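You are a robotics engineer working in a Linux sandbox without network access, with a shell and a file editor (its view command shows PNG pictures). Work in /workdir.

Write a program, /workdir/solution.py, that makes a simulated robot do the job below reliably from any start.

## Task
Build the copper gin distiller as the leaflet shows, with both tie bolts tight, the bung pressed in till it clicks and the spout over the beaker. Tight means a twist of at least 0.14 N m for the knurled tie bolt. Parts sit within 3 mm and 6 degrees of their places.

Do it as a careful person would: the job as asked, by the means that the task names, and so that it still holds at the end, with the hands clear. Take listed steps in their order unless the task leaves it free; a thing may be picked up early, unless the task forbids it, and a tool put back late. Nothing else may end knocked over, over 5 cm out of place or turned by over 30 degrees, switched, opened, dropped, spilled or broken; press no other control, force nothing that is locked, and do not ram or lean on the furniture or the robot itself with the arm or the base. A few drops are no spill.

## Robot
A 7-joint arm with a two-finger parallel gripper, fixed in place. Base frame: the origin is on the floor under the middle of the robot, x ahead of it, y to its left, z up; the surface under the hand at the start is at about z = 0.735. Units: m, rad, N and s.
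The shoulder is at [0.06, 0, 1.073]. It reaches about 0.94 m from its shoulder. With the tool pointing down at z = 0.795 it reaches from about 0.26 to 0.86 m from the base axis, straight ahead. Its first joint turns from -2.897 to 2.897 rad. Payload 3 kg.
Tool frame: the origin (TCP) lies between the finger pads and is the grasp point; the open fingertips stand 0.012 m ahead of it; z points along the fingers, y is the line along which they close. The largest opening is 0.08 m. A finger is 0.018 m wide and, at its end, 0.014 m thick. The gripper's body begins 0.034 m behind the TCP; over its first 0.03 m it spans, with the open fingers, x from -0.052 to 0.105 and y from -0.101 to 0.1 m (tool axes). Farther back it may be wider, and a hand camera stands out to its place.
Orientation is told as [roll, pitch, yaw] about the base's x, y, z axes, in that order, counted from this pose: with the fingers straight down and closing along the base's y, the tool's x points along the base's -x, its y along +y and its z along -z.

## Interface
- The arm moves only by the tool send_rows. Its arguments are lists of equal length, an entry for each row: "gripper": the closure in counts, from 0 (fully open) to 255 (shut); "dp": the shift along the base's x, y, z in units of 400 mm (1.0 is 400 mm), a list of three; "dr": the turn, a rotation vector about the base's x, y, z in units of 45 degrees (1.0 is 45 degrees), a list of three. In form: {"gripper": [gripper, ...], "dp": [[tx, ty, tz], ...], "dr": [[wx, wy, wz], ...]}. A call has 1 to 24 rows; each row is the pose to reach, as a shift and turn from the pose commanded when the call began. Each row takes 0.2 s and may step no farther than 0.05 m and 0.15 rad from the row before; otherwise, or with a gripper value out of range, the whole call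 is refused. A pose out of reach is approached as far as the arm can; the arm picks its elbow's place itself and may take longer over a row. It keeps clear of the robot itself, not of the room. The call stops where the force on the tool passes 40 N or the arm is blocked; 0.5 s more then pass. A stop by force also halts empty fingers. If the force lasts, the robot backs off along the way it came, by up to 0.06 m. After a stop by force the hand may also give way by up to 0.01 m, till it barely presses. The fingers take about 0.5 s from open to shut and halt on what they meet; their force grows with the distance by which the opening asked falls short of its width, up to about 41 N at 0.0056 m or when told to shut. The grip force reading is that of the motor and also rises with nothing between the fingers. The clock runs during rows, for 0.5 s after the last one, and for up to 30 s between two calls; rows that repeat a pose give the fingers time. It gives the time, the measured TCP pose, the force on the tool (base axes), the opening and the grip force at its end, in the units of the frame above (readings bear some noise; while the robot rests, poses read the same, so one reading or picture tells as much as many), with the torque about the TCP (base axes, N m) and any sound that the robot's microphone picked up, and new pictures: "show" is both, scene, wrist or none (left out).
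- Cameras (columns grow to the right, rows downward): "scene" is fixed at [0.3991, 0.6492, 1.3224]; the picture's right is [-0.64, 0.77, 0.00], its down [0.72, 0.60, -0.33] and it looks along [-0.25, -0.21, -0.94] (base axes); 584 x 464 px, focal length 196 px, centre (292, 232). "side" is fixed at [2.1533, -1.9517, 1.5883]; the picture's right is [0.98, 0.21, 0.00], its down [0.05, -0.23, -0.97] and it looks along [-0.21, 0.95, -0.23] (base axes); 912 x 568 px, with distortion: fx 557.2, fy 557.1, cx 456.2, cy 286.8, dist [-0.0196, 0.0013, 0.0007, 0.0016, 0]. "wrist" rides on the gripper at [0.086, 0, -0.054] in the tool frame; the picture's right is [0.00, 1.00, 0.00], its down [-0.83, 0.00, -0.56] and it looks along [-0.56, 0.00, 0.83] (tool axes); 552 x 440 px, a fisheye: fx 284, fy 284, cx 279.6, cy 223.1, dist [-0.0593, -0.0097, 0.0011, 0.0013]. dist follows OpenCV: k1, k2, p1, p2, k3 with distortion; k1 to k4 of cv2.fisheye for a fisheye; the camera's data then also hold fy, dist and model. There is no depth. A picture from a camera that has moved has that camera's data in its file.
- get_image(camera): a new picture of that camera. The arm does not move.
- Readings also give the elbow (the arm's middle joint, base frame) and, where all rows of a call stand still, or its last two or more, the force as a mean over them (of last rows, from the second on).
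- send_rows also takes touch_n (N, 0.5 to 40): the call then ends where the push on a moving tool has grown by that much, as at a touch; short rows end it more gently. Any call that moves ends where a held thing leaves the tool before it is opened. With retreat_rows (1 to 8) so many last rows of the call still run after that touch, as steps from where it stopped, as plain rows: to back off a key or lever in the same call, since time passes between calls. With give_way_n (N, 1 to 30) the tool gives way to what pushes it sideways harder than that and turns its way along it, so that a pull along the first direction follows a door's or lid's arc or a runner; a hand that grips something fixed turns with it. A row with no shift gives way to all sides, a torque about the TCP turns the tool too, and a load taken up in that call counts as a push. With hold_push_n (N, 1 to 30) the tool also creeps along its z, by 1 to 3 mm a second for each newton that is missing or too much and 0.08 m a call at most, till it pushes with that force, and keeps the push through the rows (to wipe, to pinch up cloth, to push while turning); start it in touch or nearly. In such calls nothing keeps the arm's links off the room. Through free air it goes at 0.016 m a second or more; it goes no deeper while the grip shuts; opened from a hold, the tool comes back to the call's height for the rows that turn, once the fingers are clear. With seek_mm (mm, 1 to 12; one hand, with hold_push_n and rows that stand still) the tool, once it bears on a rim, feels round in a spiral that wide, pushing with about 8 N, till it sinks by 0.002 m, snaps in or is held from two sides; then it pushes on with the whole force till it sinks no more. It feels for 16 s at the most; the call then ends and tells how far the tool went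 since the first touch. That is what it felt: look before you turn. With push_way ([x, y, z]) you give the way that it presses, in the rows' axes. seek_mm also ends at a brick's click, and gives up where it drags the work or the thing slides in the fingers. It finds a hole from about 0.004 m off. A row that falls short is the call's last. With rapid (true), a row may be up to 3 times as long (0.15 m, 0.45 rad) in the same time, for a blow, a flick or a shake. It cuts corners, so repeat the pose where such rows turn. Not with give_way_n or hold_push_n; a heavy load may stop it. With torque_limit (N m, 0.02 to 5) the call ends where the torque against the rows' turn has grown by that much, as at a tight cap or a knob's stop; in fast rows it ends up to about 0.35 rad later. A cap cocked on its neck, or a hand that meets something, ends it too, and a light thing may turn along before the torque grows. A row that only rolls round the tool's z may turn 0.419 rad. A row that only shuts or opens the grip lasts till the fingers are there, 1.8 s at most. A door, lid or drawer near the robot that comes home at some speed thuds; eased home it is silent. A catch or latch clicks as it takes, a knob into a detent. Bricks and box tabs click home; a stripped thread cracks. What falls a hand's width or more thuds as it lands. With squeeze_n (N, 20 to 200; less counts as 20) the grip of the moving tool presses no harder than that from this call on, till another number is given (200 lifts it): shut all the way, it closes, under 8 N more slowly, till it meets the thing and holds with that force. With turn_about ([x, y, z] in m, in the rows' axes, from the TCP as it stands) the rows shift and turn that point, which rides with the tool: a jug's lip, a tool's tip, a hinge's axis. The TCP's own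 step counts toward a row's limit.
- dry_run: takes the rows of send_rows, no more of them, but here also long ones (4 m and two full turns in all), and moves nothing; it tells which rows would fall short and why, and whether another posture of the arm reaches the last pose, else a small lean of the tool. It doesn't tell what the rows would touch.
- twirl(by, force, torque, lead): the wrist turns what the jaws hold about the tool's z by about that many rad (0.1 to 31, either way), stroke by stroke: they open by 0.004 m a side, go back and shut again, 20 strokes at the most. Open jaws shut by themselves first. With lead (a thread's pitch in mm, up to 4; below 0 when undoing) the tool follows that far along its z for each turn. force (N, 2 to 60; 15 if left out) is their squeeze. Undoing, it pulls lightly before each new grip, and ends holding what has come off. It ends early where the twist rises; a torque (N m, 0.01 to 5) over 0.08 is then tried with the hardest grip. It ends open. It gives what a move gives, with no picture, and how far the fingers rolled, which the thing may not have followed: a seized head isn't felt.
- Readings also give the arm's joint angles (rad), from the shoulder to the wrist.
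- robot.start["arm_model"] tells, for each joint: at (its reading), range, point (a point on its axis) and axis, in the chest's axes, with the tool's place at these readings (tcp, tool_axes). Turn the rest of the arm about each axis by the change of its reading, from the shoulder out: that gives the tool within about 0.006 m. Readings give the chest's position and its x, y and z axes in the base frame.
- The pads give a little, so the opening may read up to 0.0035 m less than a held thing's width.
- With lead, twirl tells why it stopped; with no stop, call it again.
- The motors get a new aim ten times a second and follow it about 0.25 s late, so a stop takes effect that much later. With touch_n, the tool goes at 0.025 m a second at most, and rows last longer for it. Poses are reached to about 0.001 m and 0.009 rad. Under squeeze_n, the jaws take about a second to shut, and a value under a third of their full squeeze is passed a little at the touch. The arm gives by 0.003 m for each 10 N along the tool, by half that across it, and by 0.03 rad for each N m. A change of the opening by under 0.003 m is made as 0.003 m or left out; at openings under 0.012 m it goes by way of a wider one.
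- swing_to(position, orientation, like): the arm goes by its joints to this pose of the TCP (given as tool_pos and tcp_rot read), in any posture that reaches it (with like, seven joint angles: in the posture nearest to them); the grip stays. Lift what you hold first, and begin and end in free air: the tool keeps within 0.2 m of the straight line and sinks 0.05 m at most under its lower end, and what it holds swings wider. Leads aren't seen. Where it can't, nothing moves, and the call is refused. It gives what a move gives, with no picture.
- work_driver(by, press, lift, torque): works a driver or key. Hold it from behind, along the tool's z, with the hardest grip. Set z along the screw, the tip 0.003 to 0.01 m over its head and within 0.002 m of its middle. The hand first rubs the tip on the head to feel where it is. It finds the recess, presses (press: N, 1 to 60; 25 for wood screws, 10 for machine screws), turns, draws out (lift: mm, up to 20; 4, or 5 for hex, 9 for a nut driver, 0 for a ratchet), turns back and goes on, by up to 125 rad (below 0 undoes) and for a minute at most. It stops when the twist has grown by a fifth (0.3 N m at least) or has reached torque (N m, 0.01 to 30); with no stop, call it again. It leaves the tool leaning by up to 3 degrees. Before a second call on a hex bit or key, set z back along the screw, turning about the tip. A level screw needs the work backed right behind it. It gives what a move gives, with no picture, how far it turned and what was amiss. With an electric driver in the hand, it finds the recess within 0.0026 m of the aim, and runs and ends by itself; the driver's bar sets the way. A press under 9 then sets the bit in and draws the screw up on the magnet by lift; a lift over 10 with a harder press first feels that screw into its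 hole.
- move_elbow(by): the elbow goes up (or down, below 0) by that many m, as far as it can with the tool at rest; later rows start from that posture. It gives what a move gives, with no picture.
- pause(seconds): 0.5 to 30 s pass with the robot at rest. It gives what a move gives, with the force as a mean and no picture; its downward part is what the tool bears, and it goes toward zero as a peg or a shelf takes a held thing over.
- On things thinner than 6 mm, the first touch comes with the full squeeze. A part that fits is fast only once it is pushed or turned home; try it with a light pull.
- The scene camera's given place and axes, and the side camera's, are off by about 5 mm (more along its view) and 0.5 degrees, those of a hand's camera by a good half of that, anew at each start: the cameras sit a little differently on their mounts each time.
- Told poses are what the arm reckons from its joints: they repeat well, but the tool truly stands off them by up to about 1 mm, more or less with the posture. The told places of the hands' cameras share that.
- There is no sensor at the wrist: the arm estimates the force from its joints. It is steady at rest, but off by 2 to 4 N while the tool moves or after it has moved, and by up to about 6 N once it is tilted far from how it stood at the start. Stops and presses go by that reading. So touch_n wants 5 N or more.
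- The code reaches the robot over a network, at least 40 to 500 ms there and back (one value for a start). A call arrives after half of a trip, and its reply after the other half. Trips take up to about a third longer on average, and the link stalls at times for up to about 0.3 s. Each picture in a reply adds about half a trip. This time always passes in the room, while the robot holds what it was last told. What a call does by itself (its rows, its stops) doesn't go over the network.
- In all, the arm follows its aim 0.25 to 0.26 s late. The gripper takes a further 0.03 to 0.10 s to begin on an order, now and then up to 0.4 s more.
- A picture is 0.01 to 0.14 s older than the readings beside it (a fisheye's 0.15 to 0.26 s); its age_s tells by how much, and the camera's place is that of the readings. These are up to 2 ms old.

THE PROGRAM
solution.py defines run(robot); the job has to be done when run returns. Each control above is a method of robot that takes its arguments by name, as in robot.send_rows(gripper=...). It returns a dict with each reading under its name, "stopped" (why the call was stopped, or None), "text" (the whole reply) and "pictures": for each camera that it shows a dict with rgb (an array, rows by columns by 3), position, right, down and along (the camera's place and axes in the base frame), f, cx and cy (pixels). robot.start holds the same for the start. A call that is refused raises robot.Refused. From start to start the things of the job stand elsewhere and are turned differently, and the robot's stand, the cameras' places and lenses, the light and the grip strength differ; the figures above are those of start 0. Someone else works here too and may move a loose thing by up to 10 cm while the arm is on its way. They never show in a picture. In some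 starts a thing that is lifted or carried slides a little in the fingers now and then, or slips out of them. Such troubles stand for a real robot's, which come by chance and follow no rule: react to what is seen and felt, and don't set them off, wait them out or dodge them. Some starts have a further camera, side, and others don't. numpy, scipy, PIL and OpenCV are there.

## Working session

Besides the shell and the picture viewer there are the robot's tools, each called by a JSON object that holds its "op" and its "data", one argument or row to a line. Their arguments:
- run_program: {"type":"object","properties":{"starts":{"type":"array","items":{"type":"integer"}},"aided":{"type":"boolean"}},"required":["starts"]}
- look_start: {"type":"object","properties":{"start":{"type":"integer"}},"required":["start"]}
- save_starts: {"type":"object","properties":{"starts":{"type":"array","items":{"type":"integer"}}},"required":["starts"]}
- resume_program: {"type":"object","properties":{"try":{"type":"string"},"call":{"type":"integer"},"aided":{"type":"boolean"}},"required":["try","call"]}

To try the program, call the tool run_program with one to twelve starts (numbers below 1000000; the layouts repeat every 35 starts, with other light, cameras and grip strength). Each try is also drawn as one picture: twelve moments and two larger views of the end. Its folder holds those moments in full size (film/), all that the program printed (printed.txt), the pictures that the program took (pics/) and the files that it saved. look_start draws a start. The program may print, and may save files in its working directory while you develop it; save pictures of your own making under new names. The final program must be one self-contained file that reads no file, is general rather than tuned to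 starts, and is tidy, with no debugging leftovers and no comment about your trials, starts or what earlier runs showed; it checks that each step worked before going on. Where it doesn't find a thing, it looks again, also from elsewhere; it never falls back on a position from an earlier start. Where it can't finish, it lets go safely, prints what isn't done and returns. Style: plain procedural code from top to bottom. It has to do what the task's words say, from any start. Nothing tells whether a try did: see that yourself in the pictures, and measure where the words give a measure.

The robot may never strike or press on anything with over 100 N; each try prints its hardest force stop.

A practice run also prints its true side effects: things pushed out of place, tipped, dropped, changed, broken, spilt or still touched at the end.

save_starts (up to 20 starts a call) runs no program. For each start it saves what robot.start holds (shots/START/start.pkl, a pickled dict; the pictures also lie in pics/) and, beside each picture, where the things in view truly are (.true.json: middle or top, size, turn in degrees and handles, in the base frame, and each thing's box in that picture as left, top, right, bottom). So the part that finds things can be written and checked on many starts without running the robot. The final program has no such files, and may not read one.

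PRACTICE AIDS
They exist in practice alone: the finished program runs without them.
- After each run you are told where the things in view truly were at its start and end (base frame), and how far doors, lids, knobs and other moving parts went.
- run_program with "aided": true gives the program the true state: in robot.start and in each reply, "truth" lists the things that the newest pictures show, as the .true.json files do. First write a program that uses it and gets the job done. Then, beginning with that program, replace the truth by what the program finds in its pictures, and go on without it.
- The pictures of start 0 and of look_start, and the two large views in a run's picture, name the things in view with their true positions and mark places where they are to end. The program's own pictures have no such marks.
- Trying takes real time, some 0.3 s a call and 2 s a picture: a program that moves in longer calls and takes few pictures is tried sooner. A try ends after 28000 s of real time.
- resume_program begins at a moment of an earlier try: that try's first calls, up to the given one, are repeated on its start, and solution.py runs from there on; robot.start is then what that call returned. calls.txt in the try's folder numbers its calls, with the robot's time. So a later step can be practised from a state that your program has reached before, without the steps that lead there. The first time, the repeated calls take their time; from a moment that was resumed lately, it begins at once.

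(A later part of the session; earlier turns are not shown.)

```bash
cd /workdir/dev; cat m1_arm.py m2_plan.py m3_look.py
```

```text
# ---------------------------------------------------------------- the arm

ARM = {}


def learn_arm(start):
    model = start['arm_model']
    chest = pose(start['chest position'], np.array(start['chest axes']).T)
    tool = pose(model['tcp'], Rotation.from_matrix(np.array(model['tool_axes']).T).as_matrix())
    ARM.update(at=np.array(model['at']), limits=np.array(model['range']), tool=chest @ tool,
               points=carry(chest, model['point']), axes=unit(model['axis']) @ chest[:3, :3].T)


def arm_frames(q):
    """For rows of joint angles: the tool's poses, and the points and axes of the joints."""
    spins = turn((ARM['axes'] * (q - ARM['at'])[..., None]).reshape(-1, 3)).reshape(-1, 7, 3, 3)
    T = np.tile(np.eye(4), (len(q), 1, 1))
    points, axes = np.zeros((2, len(q), 7, 3))
    for i, point in enumerate(ARM['points']):
        points[:, i], axes[:, i] = T[:, :3, :3] @ point + T[:, :3, 3], T[:, :3, :3] @ ARM['axes'][i]
        T[:, :3, :3] = T[:, :3, :3] @ spins[:, i]
        T[:, :3, 3] = points[:, i] - T[:, :3, :3] @ point
    return T @ ARM['tool'], points, axes


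def postures(goals, near=None):
    """Elbow-up joint angles for tool poses, and how awkward each is (infinite where it is out of reach)."""
    goals = np.asarray(goals)
    bearing = np.arctan2(goals[:, 1, 3], goals[:, 0, 3] - ARM['points'][0, 0])
    roll = wrap(bearing - np.arctan2(-goals[:, 0, 1], goals[:, 1, 1]) + 0.785) - 0.785
    q = np.tile([0, 0.3, 0.05, 2.0, 0, 0.9, 0], (len(goals), 1))
    q[:, 0], q[:, 6] = bearing, roll
    if near is not None:
        q[:] = near
    rest, stiff = q * (near is not None), np.array([0, 0, 0.006, 0, 0.001, 0, 0])
    low, high = ARM['limits'][:, 0] + [0.1, 0.1, 0.1, 0.4, 0.1, 0.1, 0.1], ARM['limits'][:, 1] - 0.06
    for _ in range(40):
        tools, points, axes = arm_frames(q)
        twist = Rotation.from_matrix(goals[:, :3, :3] @ tools[:, :3, :3].transpose(0, 2, 1)).as_rotvec()
        miss = np.hstack([goals[:, :3, 3] - tools[:, :3, 3], 0.3 * twist])
        J = np.concatenate([np.cross(axes, tools[:, None, :3, 3] - points), 0.3 * axes], 2)
        excess = np.clip(q, low, high) - q
        damping = 3e-4 + stiff ** 2 + (excess != 0)
        pull = (J @ miss[..., None])[..., 0] + stiff ** 2 * (rest - q) + excess
        step = np.linalg.solve(J @ J.transpose(0, 2, 1) + damping[:, None] * np.eye(7), pull[..., None])[..., 0]
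        q += step / np.maximum(1, np.abs(step).max(1, keepdims=True) / 0.35)
    cramped = np.maximum(0, 0.2 - np.minimum(q - low, high - q))
    awkward = 1.5 * q[:, 2] ** 2 + 0.3 * q[:, 4] ** 2 + 12 * (cramped ** 2).sum(1)
    return q, np.where(np.linalg.norm(miss, axis=1) < 0.001, awkward, np.inf)


def note(reply):
    rotation = Rotation.from_euler('xyz', reply['tcp_rot']).as_matrix() @ DOWNWARD
    STATE.update(tool=pose(reply['tool_pos'], rotation), gap=reply['finger_gap'], q=np.array(reply['joint angles']))
    return reply


def counts(opening):
    return int(np.clip(round(255 * (1 - opening / 0.08)), 0, 255))


def follow(robot, path, **options):
    """Take the tool through a row of poses; the last reply tells whether something stopped it."""
    for poses in np.array_split(path, (len(path) + 19) // 20):
        shifts = poses[:, :3, 3] - STATE['tool'][:3, 3]
        twists = Rotation.from_matrix(poses[:, :3, :3] @ STATE['tool'][:3, :3].T).as_rotvec()
        reply = note(robot.send_rows(gripper=[STATE['grip']] * len(poses), dp=(shifts / 0.4).tolist(),
                                     dr=(twists / (np.pi / 4)).tolist(), **options))
        if reply['stopped'] or 'out of reach' in reply['text']:
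            return {**reply, 'stopped': reply['stopped'] or 'out of reach'}
    return reply


def move(robot, goal, stride=0.04, rest=0, **options):
    """Take the tool straight to the goal, by rows of that stride, and let it rest there for some more."""
    start = STATE['tool']
    shift, twist = goal[:3, 3] - start[:3, 3], Rotation.from_matrix(goal[:3, :3] @ start[:3, :3].T).as_rotvec()
    rows = int(max(np.linalg.norm(shift) / stride, np.linalg.norm(twist) / min(0.13, 15 * stride))) + 1
    shares = np.minimum(1, np.arange(1, rows + rest + 1) / rows)[:, None]
    return follow(robot, pose(start[:3, 3] + shares * shift, turn(shares * twist) @ start[:3, :3]), **options)


def set_jaws(robot, opening, rows=1, **options):
    STATE['grip'] = counts(opening)
    return note(robot.send_rows(gripper=[STATE['grip']] * rows, dp=[[0, 0, 0]] * rows, dr=[[0, 0, 0]] * rows, **options))


def swing(robot, goal, q):
    """Go by the joints to a pose, in the posture nearest to q; False if the robot refuses."""
    angles = Rotation.from_matrix(goal[:3, :3] @ DOWNWARD).as_euler('xyz')
    try:
        return not note(robot.swing_to(position=goal[:3, 3].tolist(), orientation=angles.tolist(), like=q.tolist()))['stopped']
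    except robot.Refused:
        return False


def snap(robot):
    return make_view(robot.get_image(camera='wrist')['pictures']['wrist'], STATE['gap'])


def leaning(yaw, lean):
    """The tool's axes when it is turned by yaw and leans about its closing line, the fingers away from the camera."""
    return turn_z(yaw) @ turn([0.0, -lean, 0.0]) @ DOWNWARD


# ---------------------------------------------------------------- keeping clear

HAND = np.array([[(-0.032, -0.104, -0.126), (0.032, 0.104, -0.034)], [(-0.052, -0.025, -0.085), (0.106, 0.025, -0.036)],
                 [(-0.07, -0.07, -0.2), (0.07, 0.07, -0.105)]])
FINGER = np.array([[(-0.01, 0, -0.012), (0.01, 0.0145, 0.012)], [(-0.0105, 0, -0.024), (0.0105, 0.022, -0.008)],
                   [(-0.0105, 0, -0.036), (0.0105, 0.028, -0.02)]])
MARGIN = 0.025


def thin(points, cell):
    points = points[np.argsort(-points[:, 2])]
    return points[np.unique(np.floor(points / cell).astype(int) @ [1, 2000, 4000000], return_index=True)[1]]


def cloud(things):
    return np.vstack([carry(thing['T'], SHAPES[thing['kind']]['hull']) for thing in things])


def others(*left_out):
    return [thing for thing in THINGS if not any(thing is other for other in left_out)]


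def box_distance(boxes, tools, points):
    """For each tool pose, the distance from boxes in its axes (and their mirror images) to the nearest point."""
    out = np.ones(len(tools))
    for some in np.array_split(np.arange(len(tools)), len(tools) * len(points) // 200000 + 1):
        local = (tools[some, :3, :3].transpose(0, 2, 1) @ (points.T - tools[some, :3, 3:])).astype(np.float32)
        local[:, 1] = np.abs(local[:, 1])
        for low, high in boxes[..., None].astype(np.float32):
            beyond = np.maximum(np.maximum(low - local, local - high), 0)
            out[some] = np.minimum(out[some], np.sqrt((beyond * beyond).sum(1).min(1, initial=1)))
    return out


def height_over_ground(tools, points):
    points = (tools[:, :3, :3] @ points.T + tools[:, :3, 3:]).transpose(0, 2, 1)
    return (points[..., 2] - ground(points)).min(1)


def corners(boxes):
    points = np.vstack([lattice(*box.T) for box in boxes])
    return np.vstack([points, points * [1, -1, 1]])


def hand_room(tools, opening, points):
    """For tool poses: how far the fingers stay from the points and from the ground, and the hand from both."""
    fingers, centre = FINGER + [0, opening / 2, 0], tools[:, :3, 3].mean(0)
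    far = np.linalg.norm(points - centre, axis=1) - np.linalg.norm(tools[:, :3, 3] - centre, axis=1).max()
    return (box_distance(fingers, tools, thin(points[far < 0.09], 0.003)), height_over_ground(tools, corners(fingers)),
            np.minimum(box_distance(HAND, tools, thin(points[far < 0.22], 0.007)), height_over_ground(tools, corners(HAND))))


def arm_room(q, tree):
    """For rows of joint angles: how far the forearm and the wrist stay from things and from the ground."""
    joints = arm_frames(q)[1]
    balls = np.concatenate([np.linspace(joints[:, 3], joints[:, 5], 7, axis=1), joints[:, 6:]], 1)
    return np.minimum(tree.query(balls)[0], balls[..., 2] - STATE['mat'][2, 3]).min(1) - 0.085


def path_room(q, held=None):
    """The least room that arm, hand and a held thing have along rows of joint angles."""
    points, tools = thin(cloud(others(held)), 0.007), arm_frames(q)[0]
    tree = cKDTree(points)
    fingers, tips, hand = hand_room(tools, STATE['gap'], points)
    floor = 0.175 * bool({'bolt', 'condenser'} & set(missing()))
    room = [arm_room(q, tree), fingers, tips - floor, hand]
    if held:
        load = thin(carry(held['hold'], SHAPES[held['kind']]['hull']), 0.008)
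        room += [height_over_ground(tools, load) - floor, tree.query((tools[:, :3, :3] @ load.T + tools[:, :3, 3:]).transpose(0, 2, 1))[0]]
    return min(distances.min() for distances in room)


def perches(T):
    """Poses above T, lowest first, each leaning its way in or out as far as the arm needs, with their joint angles."""
    outward = unit((T[:3, 3] - ARM['points'][0]) * [1, 1, 0])
    rises = np.arange(0, 0.42, 0.03)
    steps = np.multiply.outer(rises, UP + np.outer([0, 0.3, -0.3, 0.7, -0.7], outward))
    goals = shifted(T, steps)
    q, awkward = postures(goals.reshape(-1, 4, 4))
    cost = awkward.reshape(len(rises), -1) + [0, 0.3, 0.3, 0.6, 0.6]
    return [(goals[i, k], q[5 * i + k]) for i, k in enumerate(cost.argmin(1)) if np.isfinite(cost[i, k])]


def travel(robot, goal, held=None):
    """Bring the tool to the goal, as low over the things in between as is safe. False if it did not get there."""
    ups, downs = [[perch for perch in perches(T) if path_room(perch[1][None], held) > MARGIN] for T in (STATE['tool'], goal)]
    routes = [(max(up[0][2, 3], down[0][2, 3]) + 0.4 * (up[0][2, 3] + down[0][2, 3]), up, down) for up in ups for down in downs]
    for _, (start, _), (_, q1) in sorted(routes, key=lambda route: route[0]):
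        q = np.linspace(postures(start[None], STATE['q'])[0][0], q1, 400)
        tools = arm_frames(q)[0]
        strides = np.maximum(np.linalg.norm(np.diff(tools[:, :3, 3], axis=0), axis=1) / 0.038,
                             np.linalg.norm(np.diff(tools[:, :3, :3], axis=0), axis=(1, 2)) / 0.17)
        rows = np.r_[np.flatnonzero(np.diff(np.cumsum(strides).astype(int))), -1]
        if path_room(q[rows[::-3]], held) > MARGIN and path_room(np.linspace(q[0], q1, 2 * len(rows) + 1), held) > MARGIN:
            break
    else:
        return False
    if start[2, 3] > STATE['tool'][2, 3] + 0.005 and move(robot, start)['stopped']:
        return False
    if follow(robot, tools[rows])['stopped']:
        return False
    if not held and np.abs(STATE['q'] - q1).max() > 0.7 and path_room(np.linspace(STATE['q'], q1, 9)) > MARGIN:
        report('drift', np.round(STATE['q'] - q1, 2).tolist())
        swing(robot, STATE['tool'], q1)
        report('drift after', np.round(STATE['q'] - q1, 2).tolist())
    return not move(robot, goal, 0.025, 2)['stopped']


# ---------------------------------------------------------------- choosing a grip

GRIPS = dict(beaker=(42, (34, 43)), thermometer=(30, (23, 26)), bung=(22.8, (13.5,)), plate=(10.5, (15,)),
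             cap=(22, (2.5, 5)), glass=(55, (10, 18)), chamber=(58, (20, 28)), basket=(44, (20,)), head=(20.6, (32.5,)),
             bolt=(22, (157.5,)), condenser=(20.6, (161,)), pipe=(11.8, (42,)))
SIDES, SPARE, STANDOFF = 24, 0.011, 0.07


def width_of(kind):
    return GRIPS[kind][0] / 1000


def backed(tools, distance):
    return shifted(tools, -distance * tools[..., :3, 2])


def grip_on(tips, lean, yaw):
    """The tool in a part's axes: astride its axis, leaning, with the fingertips' lowest corner at the given height."""
    R = leaning(yaw, lean)
    lowest = (lattice([-0.01, 0.01], [0], [-0.009, 0.012]) @ R[2]).min()
    pad = R @ [-0.004 * np.clip(2 * R[2, 0], -1, 1), 0, 0.006]
    return pose([-pad[0], -pad[1], tips - lowest], R)


def strain(tools, clear_of, opening, points):
    """What speaks against tool poses: little room there or on the way in, and an awkward arm."""
    cost = np.zeros(len(tools))
    for share in (0, 0.3, 0.65):
        live = np.flatnonzero(np.isfinite(cost))
        if len(live):
            fingers, tips, hand = hand_room(shifted(tools[live], share * clear_of[live]), opening, points)
            tight = 4 * ramp(fingers, 0.009, 0) ** 2 + 4 * ramp(hand, 0.022, 0) ** 2 + 2 * ramp(tips, 0.002, 0) ** 2
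            cost[live] = np.maximum(cost[live], np.where((fingers > 0.0005) & (tips > 0.0005) & (hand > 0.004), tight, np.inf))
    for share in (0, 1):
        live = np.flatnonzero(np.isfinite(cost))
        if len(live):
            q, awkward = postures(shifted(tools[live], share * clear_of[live]))
            cost[live] += 0.5 * awkward + np.where(arm_room(q, cKDTree(thin(points, 0.01))) > 0.005, 0, np.inf)
    return cost


def choose_grip(thing, seat):
    """The best grip for taking a thing from where it is to its seat, as (cost, tool in the thing's axes)."""
    kind, T = thing['kind'], thing['T']
    ways = [(tips / 1000, lean) for tips in GRIPS[kind][1] for lean in np.radians(np.arange(-60, 61, 10))]
    grips = np.array([[grip_on(tips, lean, yaw) for yaw in np.arange(SIDES) * 2 * np.pi / SIDES] for tips, lean in ways])
    cost = np.array([[1.5 * lean ** 2 + 15 * (tips - ways[0][0])] * SIDES for tips, lean in ways])
    cost[box_distance(HAND, grips.reshape(-1, 4, 4), thin(SHAPES[kind]['hull'], 0.004)).reshape(cost.shape) < 0.006] = np.inf
    if kind == 'pipe':
        cost[:, np.arange(SIDES) % (SIDES // 2) > 0] = np.inf
    points, opening = cloud(others(thing)), width_of(kind) + SPARE
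    live = np.isfinite(cost)
    taking, giving = np.full((2, *cost.shape), np.inf)
    picks, places = T @ grips[live], seat @ grips[live]
    taking[live] = strain(picks, -STANDOFF * picks[:, :3, 2], opening, points)
    giving[live] = strain(places, np.tile(0.05 * UP, (len(places), 1)), opening - 0.003, points)
    turns = range(0, SIDES, 1 if kind in ROUND else SIDES if kind == 'condenser' else SIDES // 2)
    cost += taking + np.min([np.roll(giving, k, 1) for k in turns], 0)
    best = np.unravel_index(cost.argmin(), cost.shape)
    return cost[best], grips[best]


# ---------------------------------------------------------------- looking round

KIT = dict(condenser=(1, 0.3), pipe=(1, 0.3), bolt=(2, 0.28), head=(1, 0.28), chamber=(1, 0.36), plate=(3, 0.3),
           glass=(3, 0.22), bung=(1, 0.3), cap=(3, 0.22), thermometer=(1, 0.33), basket=(1, 0.38), beaker=(1, 0.26))


def add(kind, T, **notes):
    THINGS.append(dict(kind=kind, T=T, **notes))
    return THINGS[-1]


def look_from(robot, goals, dislike=0):
    """A picture from the handiest of some tool poses, as a list of one view or none."""
    q, cost = postures(goals)
    cost = cost + dislike + 0.1 * np.abs(q - STATE['q']).max(1)
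    roomy = (k for k in np.argsort(cost) if np.isfinite(cost[k]) and path_room(q[k:k + 1]) > 0.027)
    for _, k in zip(range(3), roomy):
        if travel(robot, goals[k]):
            return [snap(robot)]
    return []


def look_at(robot, point, distance, yaw, lean):
    """A picture with the point near its middle, taken about so far off and with the tool about so turned."""
    ways = lattice([0, 0.03, 0.06, 0.1, 0.15], np.arange(-3, 3.1, 0.5), [0, -0.2, 0.2, -0.4, 0.4])
    R = np.array([leaning(yaw + a, lean + b) for _, a, b in ways])
    eyes = point - (distance + ways[:, :1]) * (R @ MOUNT[:3, :3] @ unit([0, -0.15, 1]))
    return look_from(robot, pose(eyes - R @ MOUNT[:3, 3], R), ways ** 2 @ [150, 2, 6])


def bearing_of(point):
    return np.arctan2(point[1], point[0] - ARM['points'][0, 0])


def sweep(robot, flip=0):
    """Pictures along the whole mat, by turns from its front and from its back."""
    views, ways = [], lattice([0, 0.04, 0.08], np.arange(-0.6, 0.61, 0.2), np.arange(-0.8, 0.1, 0.1))
    R = np.array([leaning(heading(STATE['mat']) + np.pi / 2 + a, lean) for _, a, lean in ways])
    for k in range(8):
        y, lean = ((-0.19, -0.2), (-0.03, -0.45))[(k + flip) % 2]
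        eyes = carry(STATE['mat'], [0.48 - 0.12 * k, y, 0.33]) + ways[:, :1] * UP
        views += look_from(robot, pose(eyes - R @ MOUNT[:3, 3], R), (ways - [0, 0, lean]) ** 2 @ [150, 1, 6])
    return views


def survey(robot):
    """Find the base, calibrate the hand camera on it, and find the scenery and the parts. Gives the base, or None."""
    move(robot, pose([*STATE['tool'][:2, 3], 1.13], STATE['tool'][:3, :3]))
    views = []
    for radius in (0.42, 0.52):
        for a in np.array([0.95, 0, -0.95]) * np.copysign(1, STATE['q'][0]):
            goal = pose(ARM['points'][0] * [1, 1, 0] + [radius * np.cos(a), radius * np.sin(a), 1.13], leaning(a, -0.15))
            swing(robot, goal, postures(goal[None])[0][0])
            views.append(snap(robot))
        score, STATE['mat'] = find_base(views, TABLE + MAT_HEIGHT)
        if score > 0.15:
            break
    else:
        return None
    base, leaflet = add('base', STATE['mat']), add('leaflet', find_scenery('leaflet', views, np.arange(-0.5, 0.51, 0.08))[1])
    centre, close = carry(base['T'], [0.03, 0, 0.08]), []
    for yaw, lean in ((3.0, -0.25), (1.5, 0), (0, -0.5), (0, 0.15), (-1.5, -0.3)):
        close += look_at(robot, centre, 0.22, bearing_of(centre) + yaw, lean)
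    STATE['mat'] = base['T'] = calibrate(base['T'], close)
    for yaw in (-0.6, 0.6):
        close += look_at(robot, carry(base['T'], [0.43, 0.05, 0.1]), 0.25, heading(base['T']) + np.pi / 2 + yaw, -0.1)
    close += sweep(robot)
    STATE['mat'] = base['T'] = fit('base', STATE['mat'], views + close, (0.01, 0.01, 0.01, 0, 0, 0.05), (3, 3) + (2,) * 8, lens=True)
    balance_white(views + close)
    leaflet['T'] = fit('leaflet', leaflet['T'], views + close, (0.01, 0.01, 0, 0, 0, 0.1), (8, 6, 4, 3, 2))
    add('holders', STATE['mat'])
    for kind in ('bin', 'box'):
        score, T = find_scenery(kind, views + close, [0])
        if score > 0.26:
            add(kind, T)
    take_stock(close)
    return base


def missing():
    return [kind for kind, (count, _) in KIT.items() for _ in range(count - sum(thing['kind'] == kind for thing in THINGS))]


def stand_up(kind, T, views):
    """A part on level ground stands exactly upright, unless the views clearly show it tilted."""
    centre, R = middle(kind, T), turn_between(T[:3, 2], UP) @ T[:3, :3]
    upright = pose(centre - R @ SHAPES[kind]['middle'], R)
    foot = ground(carry(upright, SHAPES[kind]['hull'][SHAPES[kind]['hull'][:, 2] < 0.002]))
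    if kind == 'bolt' or T[2, 2] < 0.95 or np.ptp(foot) > 0 or abs(upright[2, 3] - foot[0]) > 0.003:
        return T
    poses = shifted(upright, lattice(*[np.arange(-0.004, 0.0041, 0.001)] * 2, [foot[0] - upright[2, 3]]))
    upright = poses[rate(kind, poses, views, 0.0007, 120).argmax()]
    upright = fit(kind, upright, views, (0.003, 0.003, 0.0007, 0, 0, 0.05 * (kind not in ROUND)), (3, 2, 2))
    return upright if judge(kind, upright, views, 0) > 0.85 * judge(kind, T, views, 0) else T


def screens_for(thing):
    return [(other['kind'], other['T']) for other in others(thing) if other['kind'] in ('base', 'holders') or other.get('placed')]


def clashes(kind, T):
    """Whether a part at this pose would have to be within the ground or another thing."""
    points, size = carry(T, SHAPES[kind]['hull']), len(SHAPES[kind]['hull'])
    shared = np.mean(points[:, 2] < ground(points) - 0.003)
    for other in THINGS:
        between = inverse(other['T']) @ T
        shared += inside(SHAPES[other['kind']], carry(between, SHAPES[kind]['hull'])).mean()
        shared += inside(SHAPES[kind], carry(inverse(between), SHAPES[other['kind']]['hull'])).sum() / size
    return shared > 0.12


def take_stock(views):
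    """Add to the known things the missing parts that the views show."""
    def accept(score, T):
        centre = middle(kind, T)
        apart = all(np.linalg.norm(centre - middle(kind, thing['T'])) > 0.018 for thing in THINGS if thing['kind'] == kind)
        if score > KIT[kind][1] and kind in missing() and apart and not clashes(kind, T):
            add(kind, stand_up(kind, T, nearest(views, centre)), views=nearest(views, centre), score=score)
    for kind in dict.fromkeys(missing()):
        for view in views:
            cover(view, [thing for thing in THINGS if thing['kind'] != 'holders'])
        for spot in HOLDERS.get(kind, ()):
            poses = STATE['mat'] @ pose(spot, tilts(1, 2))
            near = nearest(views, middle(kind, poses[0]))
            T = poses[rate(kind, poses, near, 0.001, 232).argmax()]
            T = fit(kind, T, near, freedom_of(kind, T), (3, 2, 2, 2), screens_for(None))
            accept(1.2 * judge(kind, T, near), T)
        if kind in missing():
            spins = np.radians(np.arange(0, 360, 45) if kind in ('head', 'condenser') else [0])
            for score, T in search(kind, views, STATE['mat'][:3, :3] @ turn_z(spins), KIT[kind][0] + 3):
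                accept(score, T)


def confirm(thing, view):
    """Whether a loose part is still where it was; if so, the view sharpens its pose."""
    kind = thing['kind']
    thing['score'], T = refit(kind, thing['T'], [view], freedom_of(kind, thing['T'], 0.0015, 0.07), screens_for(thing))
    if thing['score'] < 0.3 or np.linalg.norm(middle(kind, T) - middle(kind, thing['T'])) > 0.006:
        return False
    thing['views'] = [view] + [old for old in thing['views'] if judge(kind, T, [old], 0) > 0.08][:3]
    T = fit(kind, T, thing['views'], freedom_of(kind, T), (3, 2, 2, 2), screens_for(thing))
    thing['T'] = stand_up(kind, T, thing['views'])
    return True


def look_again(robot, lost):
    """Forget where a part was, and look for it round that place."""
    THINGS[:] = others(lost)
    centre, views = middle(lost['kind'], lost['T']), []
    centre[2] = STATE['mat'][2, 3]
    for yaw, lean in ((0, -0.4), (1.2, -0.1), (-1.2, -0.1)):
        views += look_at(robot, centre, 0.3, bearing_of(centre) + yaw, lean)
        if len(views) > 1:
            take_stock(views)
        if not missing():
            return
```

```bash
cd /workdir/dev; cat m4_job.py; cat dbg.py; cat mkres.py; cat build.py; cat env.py; cat lg.sh
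```

```text
# ---------------------------------------------------------------- taking and placing

SQUEEZE, STROKE, PITCH, TWIST = 30, 1.4, 0.001, (0.1, 0.14, 0.2, 0.2, 0.25, 0.3, 0.36, 0.45, 0.6)
TIER = [('cap', 'plate', (0, 0, 13), 10.7), ('glass', 'plate', (0, 0, 9), 4)]
STEPS = [('beaker', 'base', (*RING, 14), 4), ('thermometer', 'base', (*WELL, 78), 24), ('bung', 'base', (*PORT, 79.8), 12, 7),
         ('plate', 'base', (0, 0, 84.2), 4), *TIER, ('plate', 'glass', (0, 0, 24.1), 4), *TIER, ('plate', 'glass', (0, 0, 24.1), 4), *TIER,
         ('chamber', 'glass', (0, 0, 24.1), 4), ('basket', 'chamber', (0, 0, 8), 32, 14), ('head', 'chamber', (0, 0, 36), 4),
         *[('bolt', 'base head', (*nut, 77), 152, 6) for nut in NUTS],
         ('condenser', 'base', (*POST, 89.2), 21), ('pipe', 'head condenser', (0, 0, 31), 13)]


def centred(kind, hold):
    """A part's pose in the tool's axes once the pads have closed on it."""
    point, line = ([0, 0, 0.0515], hold[:3, 0]) if kind == 'pipe' else (inverse(hold)[:3, 3] * UP, hold[:3, 2])
    R = turn_between(line, line * [1, 0, 1]) @ hold[:3, :3]
    return pose(carry(hold, point) * [1, 0, 1] - R @ point, R)


def holds(kind):
    return abs(STATE['gap'] - width_of(kind) + 0.0005) < 0.0035


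def take(robot, thing, grip):
    """Pick a part up; False if it is no longer there or the fingers missed it."""
    kind = thing['kind']
    set_jaws(robot, width_of(kind) + SPARE)
    assert travel(robot, backed(thing['T'] @ grip, STANDOFF))
    if not confirm(thing, snap(robot)):
        return False
    move(robot, backed(thing['T'] @ grip, 0.03), 0.02)
    blocked = move(robot, thing['T'] @ grip, 0.005, 1, touch_n=8)['stopped']
    if not blocked and confirm(thing, snap(robot)):
        if np.linalg.norm((thing['T'] @ grip - STATE['tool'])[:3, 3]) > 0.0008:
            move(robot, thing['T'] @ grip, 0.002, 1)
        hold = centred(kind, inverse(STATE['tool']) @ thing['T'])
        set_jaws(robot, 0, 2, squeeze_n=SQUEEZE)
        way = UP if kind in ('bolt', 'pipe') else -STATE['tool'][:3, 2]
        if holds(kind) and not move(robot, shifted(STATE['tool'], (0.06 if kind == 'bolt' else 0.025) * way), 0.008)['stopped']:
            thing['hold'] = hold
            return True
        set_jaws(robot, width_of(kind) + SPARE)
    move(robot, backed(STATE['tool'], STANDOFF), 0.02)
    return False


def gauge_hold(thing, view):
    """Measure how the part sits in the fingers, where it may have slid or swung."""
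    kind, tool = thing['kind'], STATE['tool']
    T = tool @ thing['hold']
    lever = middle(kind, T) - tool[:3, 3]
    moves = np.block([[tool[:3, :3], np.cross(tool[:3, :3].T, lever).T], [np.zeros((3, 3)), tool[:3, :3]]])
    spin = np.r_[np.cross(T[:3, 2], middle(kind, T) - T[:3, 3]), T[:3, 2]] * 0.03 * (kind in ('head', 'condenser'))
    swing = 0.002 / max(0.03, np.linalg.norm(lever))
    loose = np.c_[moves * [0.0015, 0.0004, 0.0015, 0.05 if kind == 'pipe' else 0.008, swing, 0.005], spin]
    thing['score'], T = refit(kind, T, [view], loose, [(other['kind'], other['T']) for other in built()])
    thing.update(T=T, hold=inverse(tool) @ T)


def built():
    return [thing for thing in THINGS if thing['kind'] == 'base' or thing.get('placed')]


def gauge_still(view, supports, held=None):
    """Measure, from the arm's present posture, where the still is and where the parts are that take the next one."""
    def screens(thing):
        return [(other['kind'], other['T']) for other in built() + [held] if other and other is not thing]
    base = built()[0]
    change = fit('base', base['T'], [view], (0.001, 0.001, 0.0007, 0, 0, 0.001), (3, 2, 2), screens(base)) @ inverse(base['T'])
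    for thing in built():
        thing['T'] = change @ thing['T']
    for thing in supports:
        if thing is not base:
            freedom = (0.0006, 0.0006, 0.0002, 0, 0, 0.01 * (thing['kind'] not in ROUND))
            thing['T'] = fit(thing['kind'], thing['T'], [view], freedom, (3, 2, 2), screens(thing))


def seat_of(step):
    """Where a step's part belongs, going by the latest poses of what takes it."""
    base, supports = built()[0]['T'], [thing['T'] for thing in step['on']]
    place, R = supports[0][:3, 3] + base[:3, :3] @ step['at'], base[:3, :3]
    if step['kind'] in ('plate', 'glass', 'chamber', 'head'):
        inward = (base[:3, 3] - place) * [1, 1, 0]
        place += inward * min(0.8, 0.0006 / (np.linalg.norm(inward) + 1e-9))
    if step['kind'] == 'bolt':
        ears = carry(supports[1], [(x / 1000, y / 1000, 0.01) for x, y in NUTS])
        R = turn_between(UP, ears[np.linalg.norm(ears - place, axis=1).argmin()] - place) @ R
    if step['kind'] == 'pipe':
        span = (supports[1] - supports[0])[:3, 3] * [1, 1, 0]
        place, R = place + span / 2, turn_z(np.arctan2(span[1], span[0]))
    return pose(place, R @ turn_z(step['spin']))


def tool_at(thing, step, height, aside=(0, 0)):
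    """The tool's pose when the held part is so high over its seat."""
    return seat_of(step) @ pose([*aside, height]) @ inverse(thing['hold'])


def choose_spin(thing, step):
    """Turn the seat about its axis, as far as the part allows, to suit the hand and the arm."""
    kind = thing['kind']
    spins = np.arange(0, 2 * np.pi, np.pi / 18 if kind in ROUND else 2 * np.pi if kind == 'condenser' else np.pi)
    tools = seat_of({**step, 'spin': 0}) @ pose(step['proud'] * UP, turn_z(spins)) @ inverse(thing['hold'])
    cost = strain(tools, np.tile((step['depth'] + 0.025) * UP, (len(tools), 1)), width_of(kind) + 0.008, cloud(others(thing)))
    cost += 0.05 * np.abs(postures(tools)[0] - STATE['q']).max(1)
    if kind == 'bolt':
        cost -= 2 * tools[:, :3, 0] @ unit(built()[0]['T'][:3, :3] @ step['at'] * [1, 1, 0])
    step['spin'] = spins[cost.argmin()]


def aim(robot, thing, step, height, aside=(0, 0)):
    view = snap(robot)
    gauge_hold(thing, view)
    gauge_still(view, step['on'], thing)
    return not move(robot, tool_at(thing, step, height, aside), 0.005, 1, touch_n=8)['stopped']


def enter(robot, thing, step, mouth, floor, enough):
    """Lower the held part from just over a hole's mouth toward the floor (heights over its seat), trying again a little
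    aside till it gets low enough."""
    for aside in [(0, 0), (0, 0), (1, 0), (-1, 0), (0, 1), (0, -1), (1, 1), (-1, -1), (1, -1), (-1, 1)]:
        aside = np.array(aside) * 0.0009
        aim(robot, thing, step, mouth + 0.002, aside)
        move(robot, tool_at(thing, step, floor, aside), 0.0015, touch_n=6)
        short = (STATE['tool'] @ thing['hold'] - seat_of(step))[2, 3]
        report(thing['kind'], 'short', short)
        if short < enough:
            return True
        move(robot, shifted(STATE['tool'], (mouth + 0.004 - short) * UP), 0.004, 1)
    return False


def put(robot, thing, step):
    kind, depth, proud = thing['kind'], step['depth'], step['proud']
    choose_spin(thing, step)
    if not travel(robot, tool_at(thing, step, depth + 0.025), thing):
        return False
    aim(robot, thing, step, depth + 0.005)
    if kind == 'bolt':
        if not enter(robot, thing, step, depth, depth - 0.012, depth - 0.009):
            return False
        aim(robot, thing, step, 0.07)
        aim(robot, thing, step, 0.018)
        depth = 0.0125
    if not enter(robot, thing, step, depth, proud - 0.0015, proud + min(0.6 * (depth - proud), 0.005)):
        return False
    THINGS[:] = others(thing) + [thing]
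    T = STATE['tool'] @ thing['hold']
    thing.update(T=pose([*T[:2, 3], (T if kind in ('bolt', 'bung') else seat_of(step))[2, 3]], seat_of(step)[:3, :3]), placed=True)
    set_jaws(robot, width_of(kind) + 0.008)
    move(robot, shifted(STATE['tool'], 0.04 * UP), 0.01, 1)
    view = snap(robot)
    gauge_still(view, [thing])
    score, T = refit(kind, thing['T'], [view], freedom_of(kind, thing['T'], 0.002, 0.04), screens_for(thing))
    report(kind, 'placed', judge(kind, thing['T'], [view], 0), thing, 'free', score, dict(T=T))
    return True


def press_bung(robot, bung, step):
    """Press the bung home with the shut fingertips, harder each time, till it clicks."""
    tools = seat_of(step) @ pose([0, 0, 0.0257 + 0.012], [leaning(yaw, 0) for yaw in np.arange(0, 6.2, 0.26)])
    cost = strain(tools, np.tile(0.04 * UP, (len(tools), 1)), 0, cloud(others(bung))) + 0.3 * np.abs(postures(tools)[0] - STATE['q']).max(1)
    home = tools[cost.argmin()]
    set_jaws(robot, 0)
    if not travel(robot, shifted(home, 0.04 * UP)):
        return False
    for force in (20, 28, 36):
        move(robot, shifted(home, 0.014 * UP), 0.01)
        reply = move(robot, shifted(home, -0.018 * UP), 0.0016, touch_n=force)
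        report('bung', (STATE['tool'] - home)[2, 3], reply.get('heard'))
        if reply.get('heard'):
            break
    move(robot, shifted(home, 0.04 * UP), 0.01)
    bung['T'] = seat_of(step)
    return bool(reply.get('heard'))


def do_step(robot, kind, on, at, depth, proud=0):
    supports = [[thing for thing in built() if thing['kind'] == name][-1] for name in on.split()]
    step = dict(kind=kind, on=supports, at=np.array(at) / 1000, depth=depth / 1000, proud=proud / 1000, spin=0)
    for _ in range(4):
        seat = shifted(seat_of(step), step['proud'] * UP)
        options = [(choose_grip(thing, seat), thing) for thing in THINGS if thing['kind'] == kind and not thing.get('placed')]
        (cost, grip), thing = min(options, key=lambda option: option[0][0])
        assert np.isfinite(cost)
        if take(robot, thing, grip):
            if put(robot, thing, step) and (kind != 'bung' or press_bung(robot, thing, step)):
                return thing
            raise RuntimeError('put ' + kind)
        look_again(robot, thing)
    raise RuntimeError('take ' + kind)


def run(robot):
    learn_arm(robot.start)
    note(robot.start)
    STATE['grip'] = 0
    if not THINGS:
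        survey(robot)
    report('survey', missing())
    assert not missing()
    for step in STEPS[len(built()) - 1:]:
        do_step(robot, *step)


def tighten(robot, bolt):
    """Turn a bolt down in short strokes, so that the fingers never come between its knob and the dome."""
    def astride(roll, rise=0.0):
        return shifted(grip_on(0.159, 0, yaw - roll), carry(bolt['T'], [0, 0, 0.16]) + (rise - 0.16) * UP)

    def find_knob(rise):
        views = []
        for roll in (STROKE / 2, -STROKE / 2):
            move(robot, astride(roll, rise), 0.01, 2)
            views.append(snap(robot))
        score, bolt['T'] = refit('knob', bolt['T'], views, np.diag([0.001, 0.001, 0.0015, 0, 0, 0]))
        report('knob', score, bolt)
        return score > 0.3 and not move(robot, astride(-STROKE / 2), 0.005, 1, touch_n=8)['stopped']
    options = []
    for yaw in heading(built()[0]['T']) + np.array([0.5, -0.5]) * np.pi:
        q, awkward = postures([astride(0)])
        options.append((awkward[0] + abs(q[0, 6] - ARM['limits'][6].mean()), yaw))
    yaw, tight = min(options)[1], 0
    set_jaws(robot, 0.035)
    if not travel(robot, astride(0, 0.04)) or not find_knob(0.025):
        return False
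    for stroke in range(48):
        if stroke % 8 == 0 and not find_knob(0):
            break
        move(robot, astride(-STROKE / 2), 0.01, 2)
        reply = note(robot.twirl(by=STROKE, force=15, torque=TWIST[tight], lead=PITCH * 1000))
        bolt['T'] = shifted(bolt['T'], -PITCH * reply['fingers rolled'] / (2 * np.pi) * UP)
        if 'torque asked' in (reply['stopped'] or ''):
            tight += 1
            report(TWIST[tight - 1], reply['fingers rolled'], heading(inverse(astride(0)) @ STATE['tool']), [t['yaw'] for t in reply['truth'] if 'bolt' in t['name']])
            if tight == len(TWIST):
                break
    find_knob(0)
    move(robot, shifted(STATE['tool'], 0.04 * UP), 0.01)
    return tight > 1


import pickle as _pk, time as _tm, traceback as _tb, sys as _sys
_LOG=open('log.txt','w'); _REC=[]; _N=[0,0.0]; _TR={}
def _say(*a): print(f'[{_N[0]} {_N[1]:.0f}s]',*a,file=_LOG,flush=True)
def _mm(v): return np.round(np.asarray(v)*1000,1).tolist()
def _slim(): return [{k:v for k,v in t.items() if k!='views'} for t in THINGS]
def _inbase(T):
    E=inverse(built()[0]['T'])@T
    return f"{_mm(E[:3,3])} tilt {np.degrees(np.arccos(min(1,E[2,2]))):.1f}"
def report(*a):
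    _say('REPORT',*[_inbase(x['T']) if isinstance(x,dict) else round(x,4) if isinstance(x,float) else x for x in a])
class _Robot:
    def __init__(s,r): s.r=r; s.start=r.start; s.Refused=r.Refused
    def __getattr__(s,name):
        def call(**k):
            try: r=getattr(s.r,name)(**k)
            except s.r.Refused as e: _say(name,'REFUSED',e); raise
            _N[0]+=1; _N[1]=r.get('t',_N[1])
            if 'truth' in r: _TR[_N[0]]=r['truth']
            opts={a:b for a,b in k.items() if a not in('by','gripper','dp','dr','position','orientation','like','camera')}
            if name!='get_image' and (opts or r.get('stopped') or 'reach' in r['text'] or r.get('sound')):
                extra={a:b for a,b in r.items() if a not in ('t','tool_pos','tcp_rot','ft_force','torque','finger_gap','finger_force','joint angles','elbow','text','pictures','truth','chest position','chest axes','mean force','stopped','stops so far',"joints allow a turn about the tool's z of") and b is not None and not a.startswith('stopped in')}
                _say('  ',name,opts,'F',np.round(r['ft_force'],1).tolist(),'M',np.round(r['torque'],2).tolist(),'gap',r['finger_gap'],extra or '',(r['stopped'] or '').split(';')[0][:110])
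            return r
        return call
def _wrap(name,after):
    f=globals()[name]
    def g(*a,**k):
        t0=_tm.process_time(); pre=_slim(); r=f(*a,**k); after(a,r,pre,_tm.process_time()-t0); return r
    globals()[name]=g
def _rec(tag,view): _REC.append(dict(tag=tag,call=view.get('call'),gap=view['gap'],things=_slim(),lens=STATE['lens'],balance=STATE['balance'],mat=STATE['mat'],tool=STATE['tool']))
def _old(pre,thing): return pre[[t is thing for t in THINGS].index(True)]
_wrap('snap',lambda a,r,pre,dt:r.update(call=_N[0]))
_wrap('confirm',lambda a,r,pre,dt:(_say('confirm',a[0]['kind'],r,round(a[0]['score'],2),'d',_mm(middle(a[0]['kind'],a[0]['T'])-middle(a[0]['kind'],_old(pre,a[0])['T'])),_inbase(a[0]['T'])),_rec('confirm '+a[0]['kind'],a[1])))
def _gh(a,r,pre,dt):
    o=_old(pre,a[0])['hold']; n=a[0]['hold']; k=a[0]['kind']
    _say('hold',k,round(a[0]['score'],2),'d',_mm(middle(k,n)-middle(k,o)),'rot',np.degrees(Rotation.from_matrix(n[:3,:3]@o[:3,:3].T).as_rotvec()).round(1).tolist())
_wrap('gauge_hold',_gh)
_wrap('gauge_still',lambda a,r,pre,dt:(_say('still d',_mm(THINGS[0]['T'][:3,3]-pre[0]['T'][:3,3]),*[t['kind']+' '+_inbase(t['T']) for t in a[1] if t['kind']!='base']),_rec('still',a[0])))
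_wrap('take_stock',lambda a,r,pre,dt:_say('stock',f'{dt:.0f}s',*[f"{t['kind']} {t['score']:.2f} {_inbase(t['T'])};" for t in THINGS[len(pre):]],'MISSING',missing()))
_wrap('choose_grip',lambda a,r,pre,dt:_say('grip',a[0]['kind'],f'{r[0]:.1f} lean {np.degrees(np.arcsin(-r[1][2,0])):.0f} {dt:.1f}s'))
_wrap('travel',lambda a,r,pre,dt:(not r or dt>3) and _say('travel',r,f'{dt:.1f}s'))
def _ck(a,r,pre,dt):
    _REC.append(dict(tag='state',call=_N[0],things=_slim(),state=dict(STATE),arm=ARM)); _say('DONE',a[1])
_wrap('do_step',_ck)
_wrap('survey',lambda a,r,pre,dt:_ck((0,'survey'),r,pre,dt))
_run=run
def run(robot):
    try: _run(_Robot(robot))
    except Exception: _say(*[l for l in _tb.format_exc().splitlines() if '^^' not in l and '~~' not in l and '_tm.' not in l and 'in g' not in l][-7:]); print(_tb.format_exc()[-60:])
    _say('END cpu',_tm.process_time())
    _pk.dump(dict(rec=_REC,truth=_TR),open('rec.pkl','wb'))
"""mkres.py RUN CALL [extra files]: build solution.py that resumes with the state saved at that call"""
import sys,pickle,base64,zlib,subprocess
import numpy as np
rec=pickle.load(open(f'../runs/{sys.argv[1]}/rec.pkl','rb'))['rec']
r=[r for r in rec if r['tag']=='state' and r['call']==int(sys.argv[2])][-1]
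things=[{**t,'views':[]} for t in r['things']]
things=[t for t in things if not t.get('placed')]+sorted([t for t in things if t.get('placed')],key=lambda t:t['T'][2,3])
exec(sys.argv[3] if len(sys.argv)>3 and not sys.argv[3].endswith('.py') else '')
blob=base64.b64encode(zlib.compress(pickle.dumps((things,r['state'],r['arm'])))).decode()
open('res.py','w').write(f'''import base64 as _b,zlib as _z
_t,_s,_a=_pk.loads(_z.decompress(_b.b64decode("{blob}")))
THINGS[:]=_t; STATE.update(_s); ARM.update(_a); _N[0]={sys.argv[2]}; _g=STATE['grip']
def learn_arm(start): pass
_n=note
def note(r):
    if 'tcp_rot' in r: return _n(r)
    return r
''')
subprocess.run(['python','build.py','dbg.py','res.py']+[a for a in sys.argv[3:] if a.endswith('.py')])
import sys
MODS=['head.py','v1_shapes.py','v2_kit.py','v3_vision.py','v4_find.py','m1_arm.py','m2_plan.py','m3_look.py','m4_job.py']
text=''
for m in MODS+sys.argv[1:]: text+=('\n\n' if text else '')+open(m).read().strip('\n')+'\n'
open('../solution.py','w').write(text); compile(text,'s','exec'); print(len(text.splitlines()),'lines')
import os
os.environ['OMP_NUM_THREADS']=os.environ['OPENBLAS_NUM_THREADS']='1'
MODS=[m for m in ('head.py','v1_shapes.py','v2_kit.py','v3_vision.py','v4_find.py','m1_arm.py','m2_plan.py','m3_look.py','m4_job.py') if os.path.exists(m)]
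for m in MODS+['devtools.py','data.py']: exec(compile(open(m).read(),m,'exec'))
cv2.setNumThreads(1)
#!/bin/bash
# compact log: lg.sh run from to
grep -v "drift\|\] grip\|DONE\|squeeze_n\|'touch_n': 8} F.*[0-9]  $" /workdir/runs/$1/log.txt | awk -v a=${2:-0} -v b=${3:-99999} '{n=substr($1,2)+0; if(n>=a&&n<=b)print}' | sed -e 's/ [0-9]*s\]//; s/^\[//; s/send_rows //; s/REPORT //; s/, /,/g; s/: the force on the tool changed by as much as was asked//; s/ M \[[^]]*\]//; s/   */ /g' | cut -c1-${4:-150}
```

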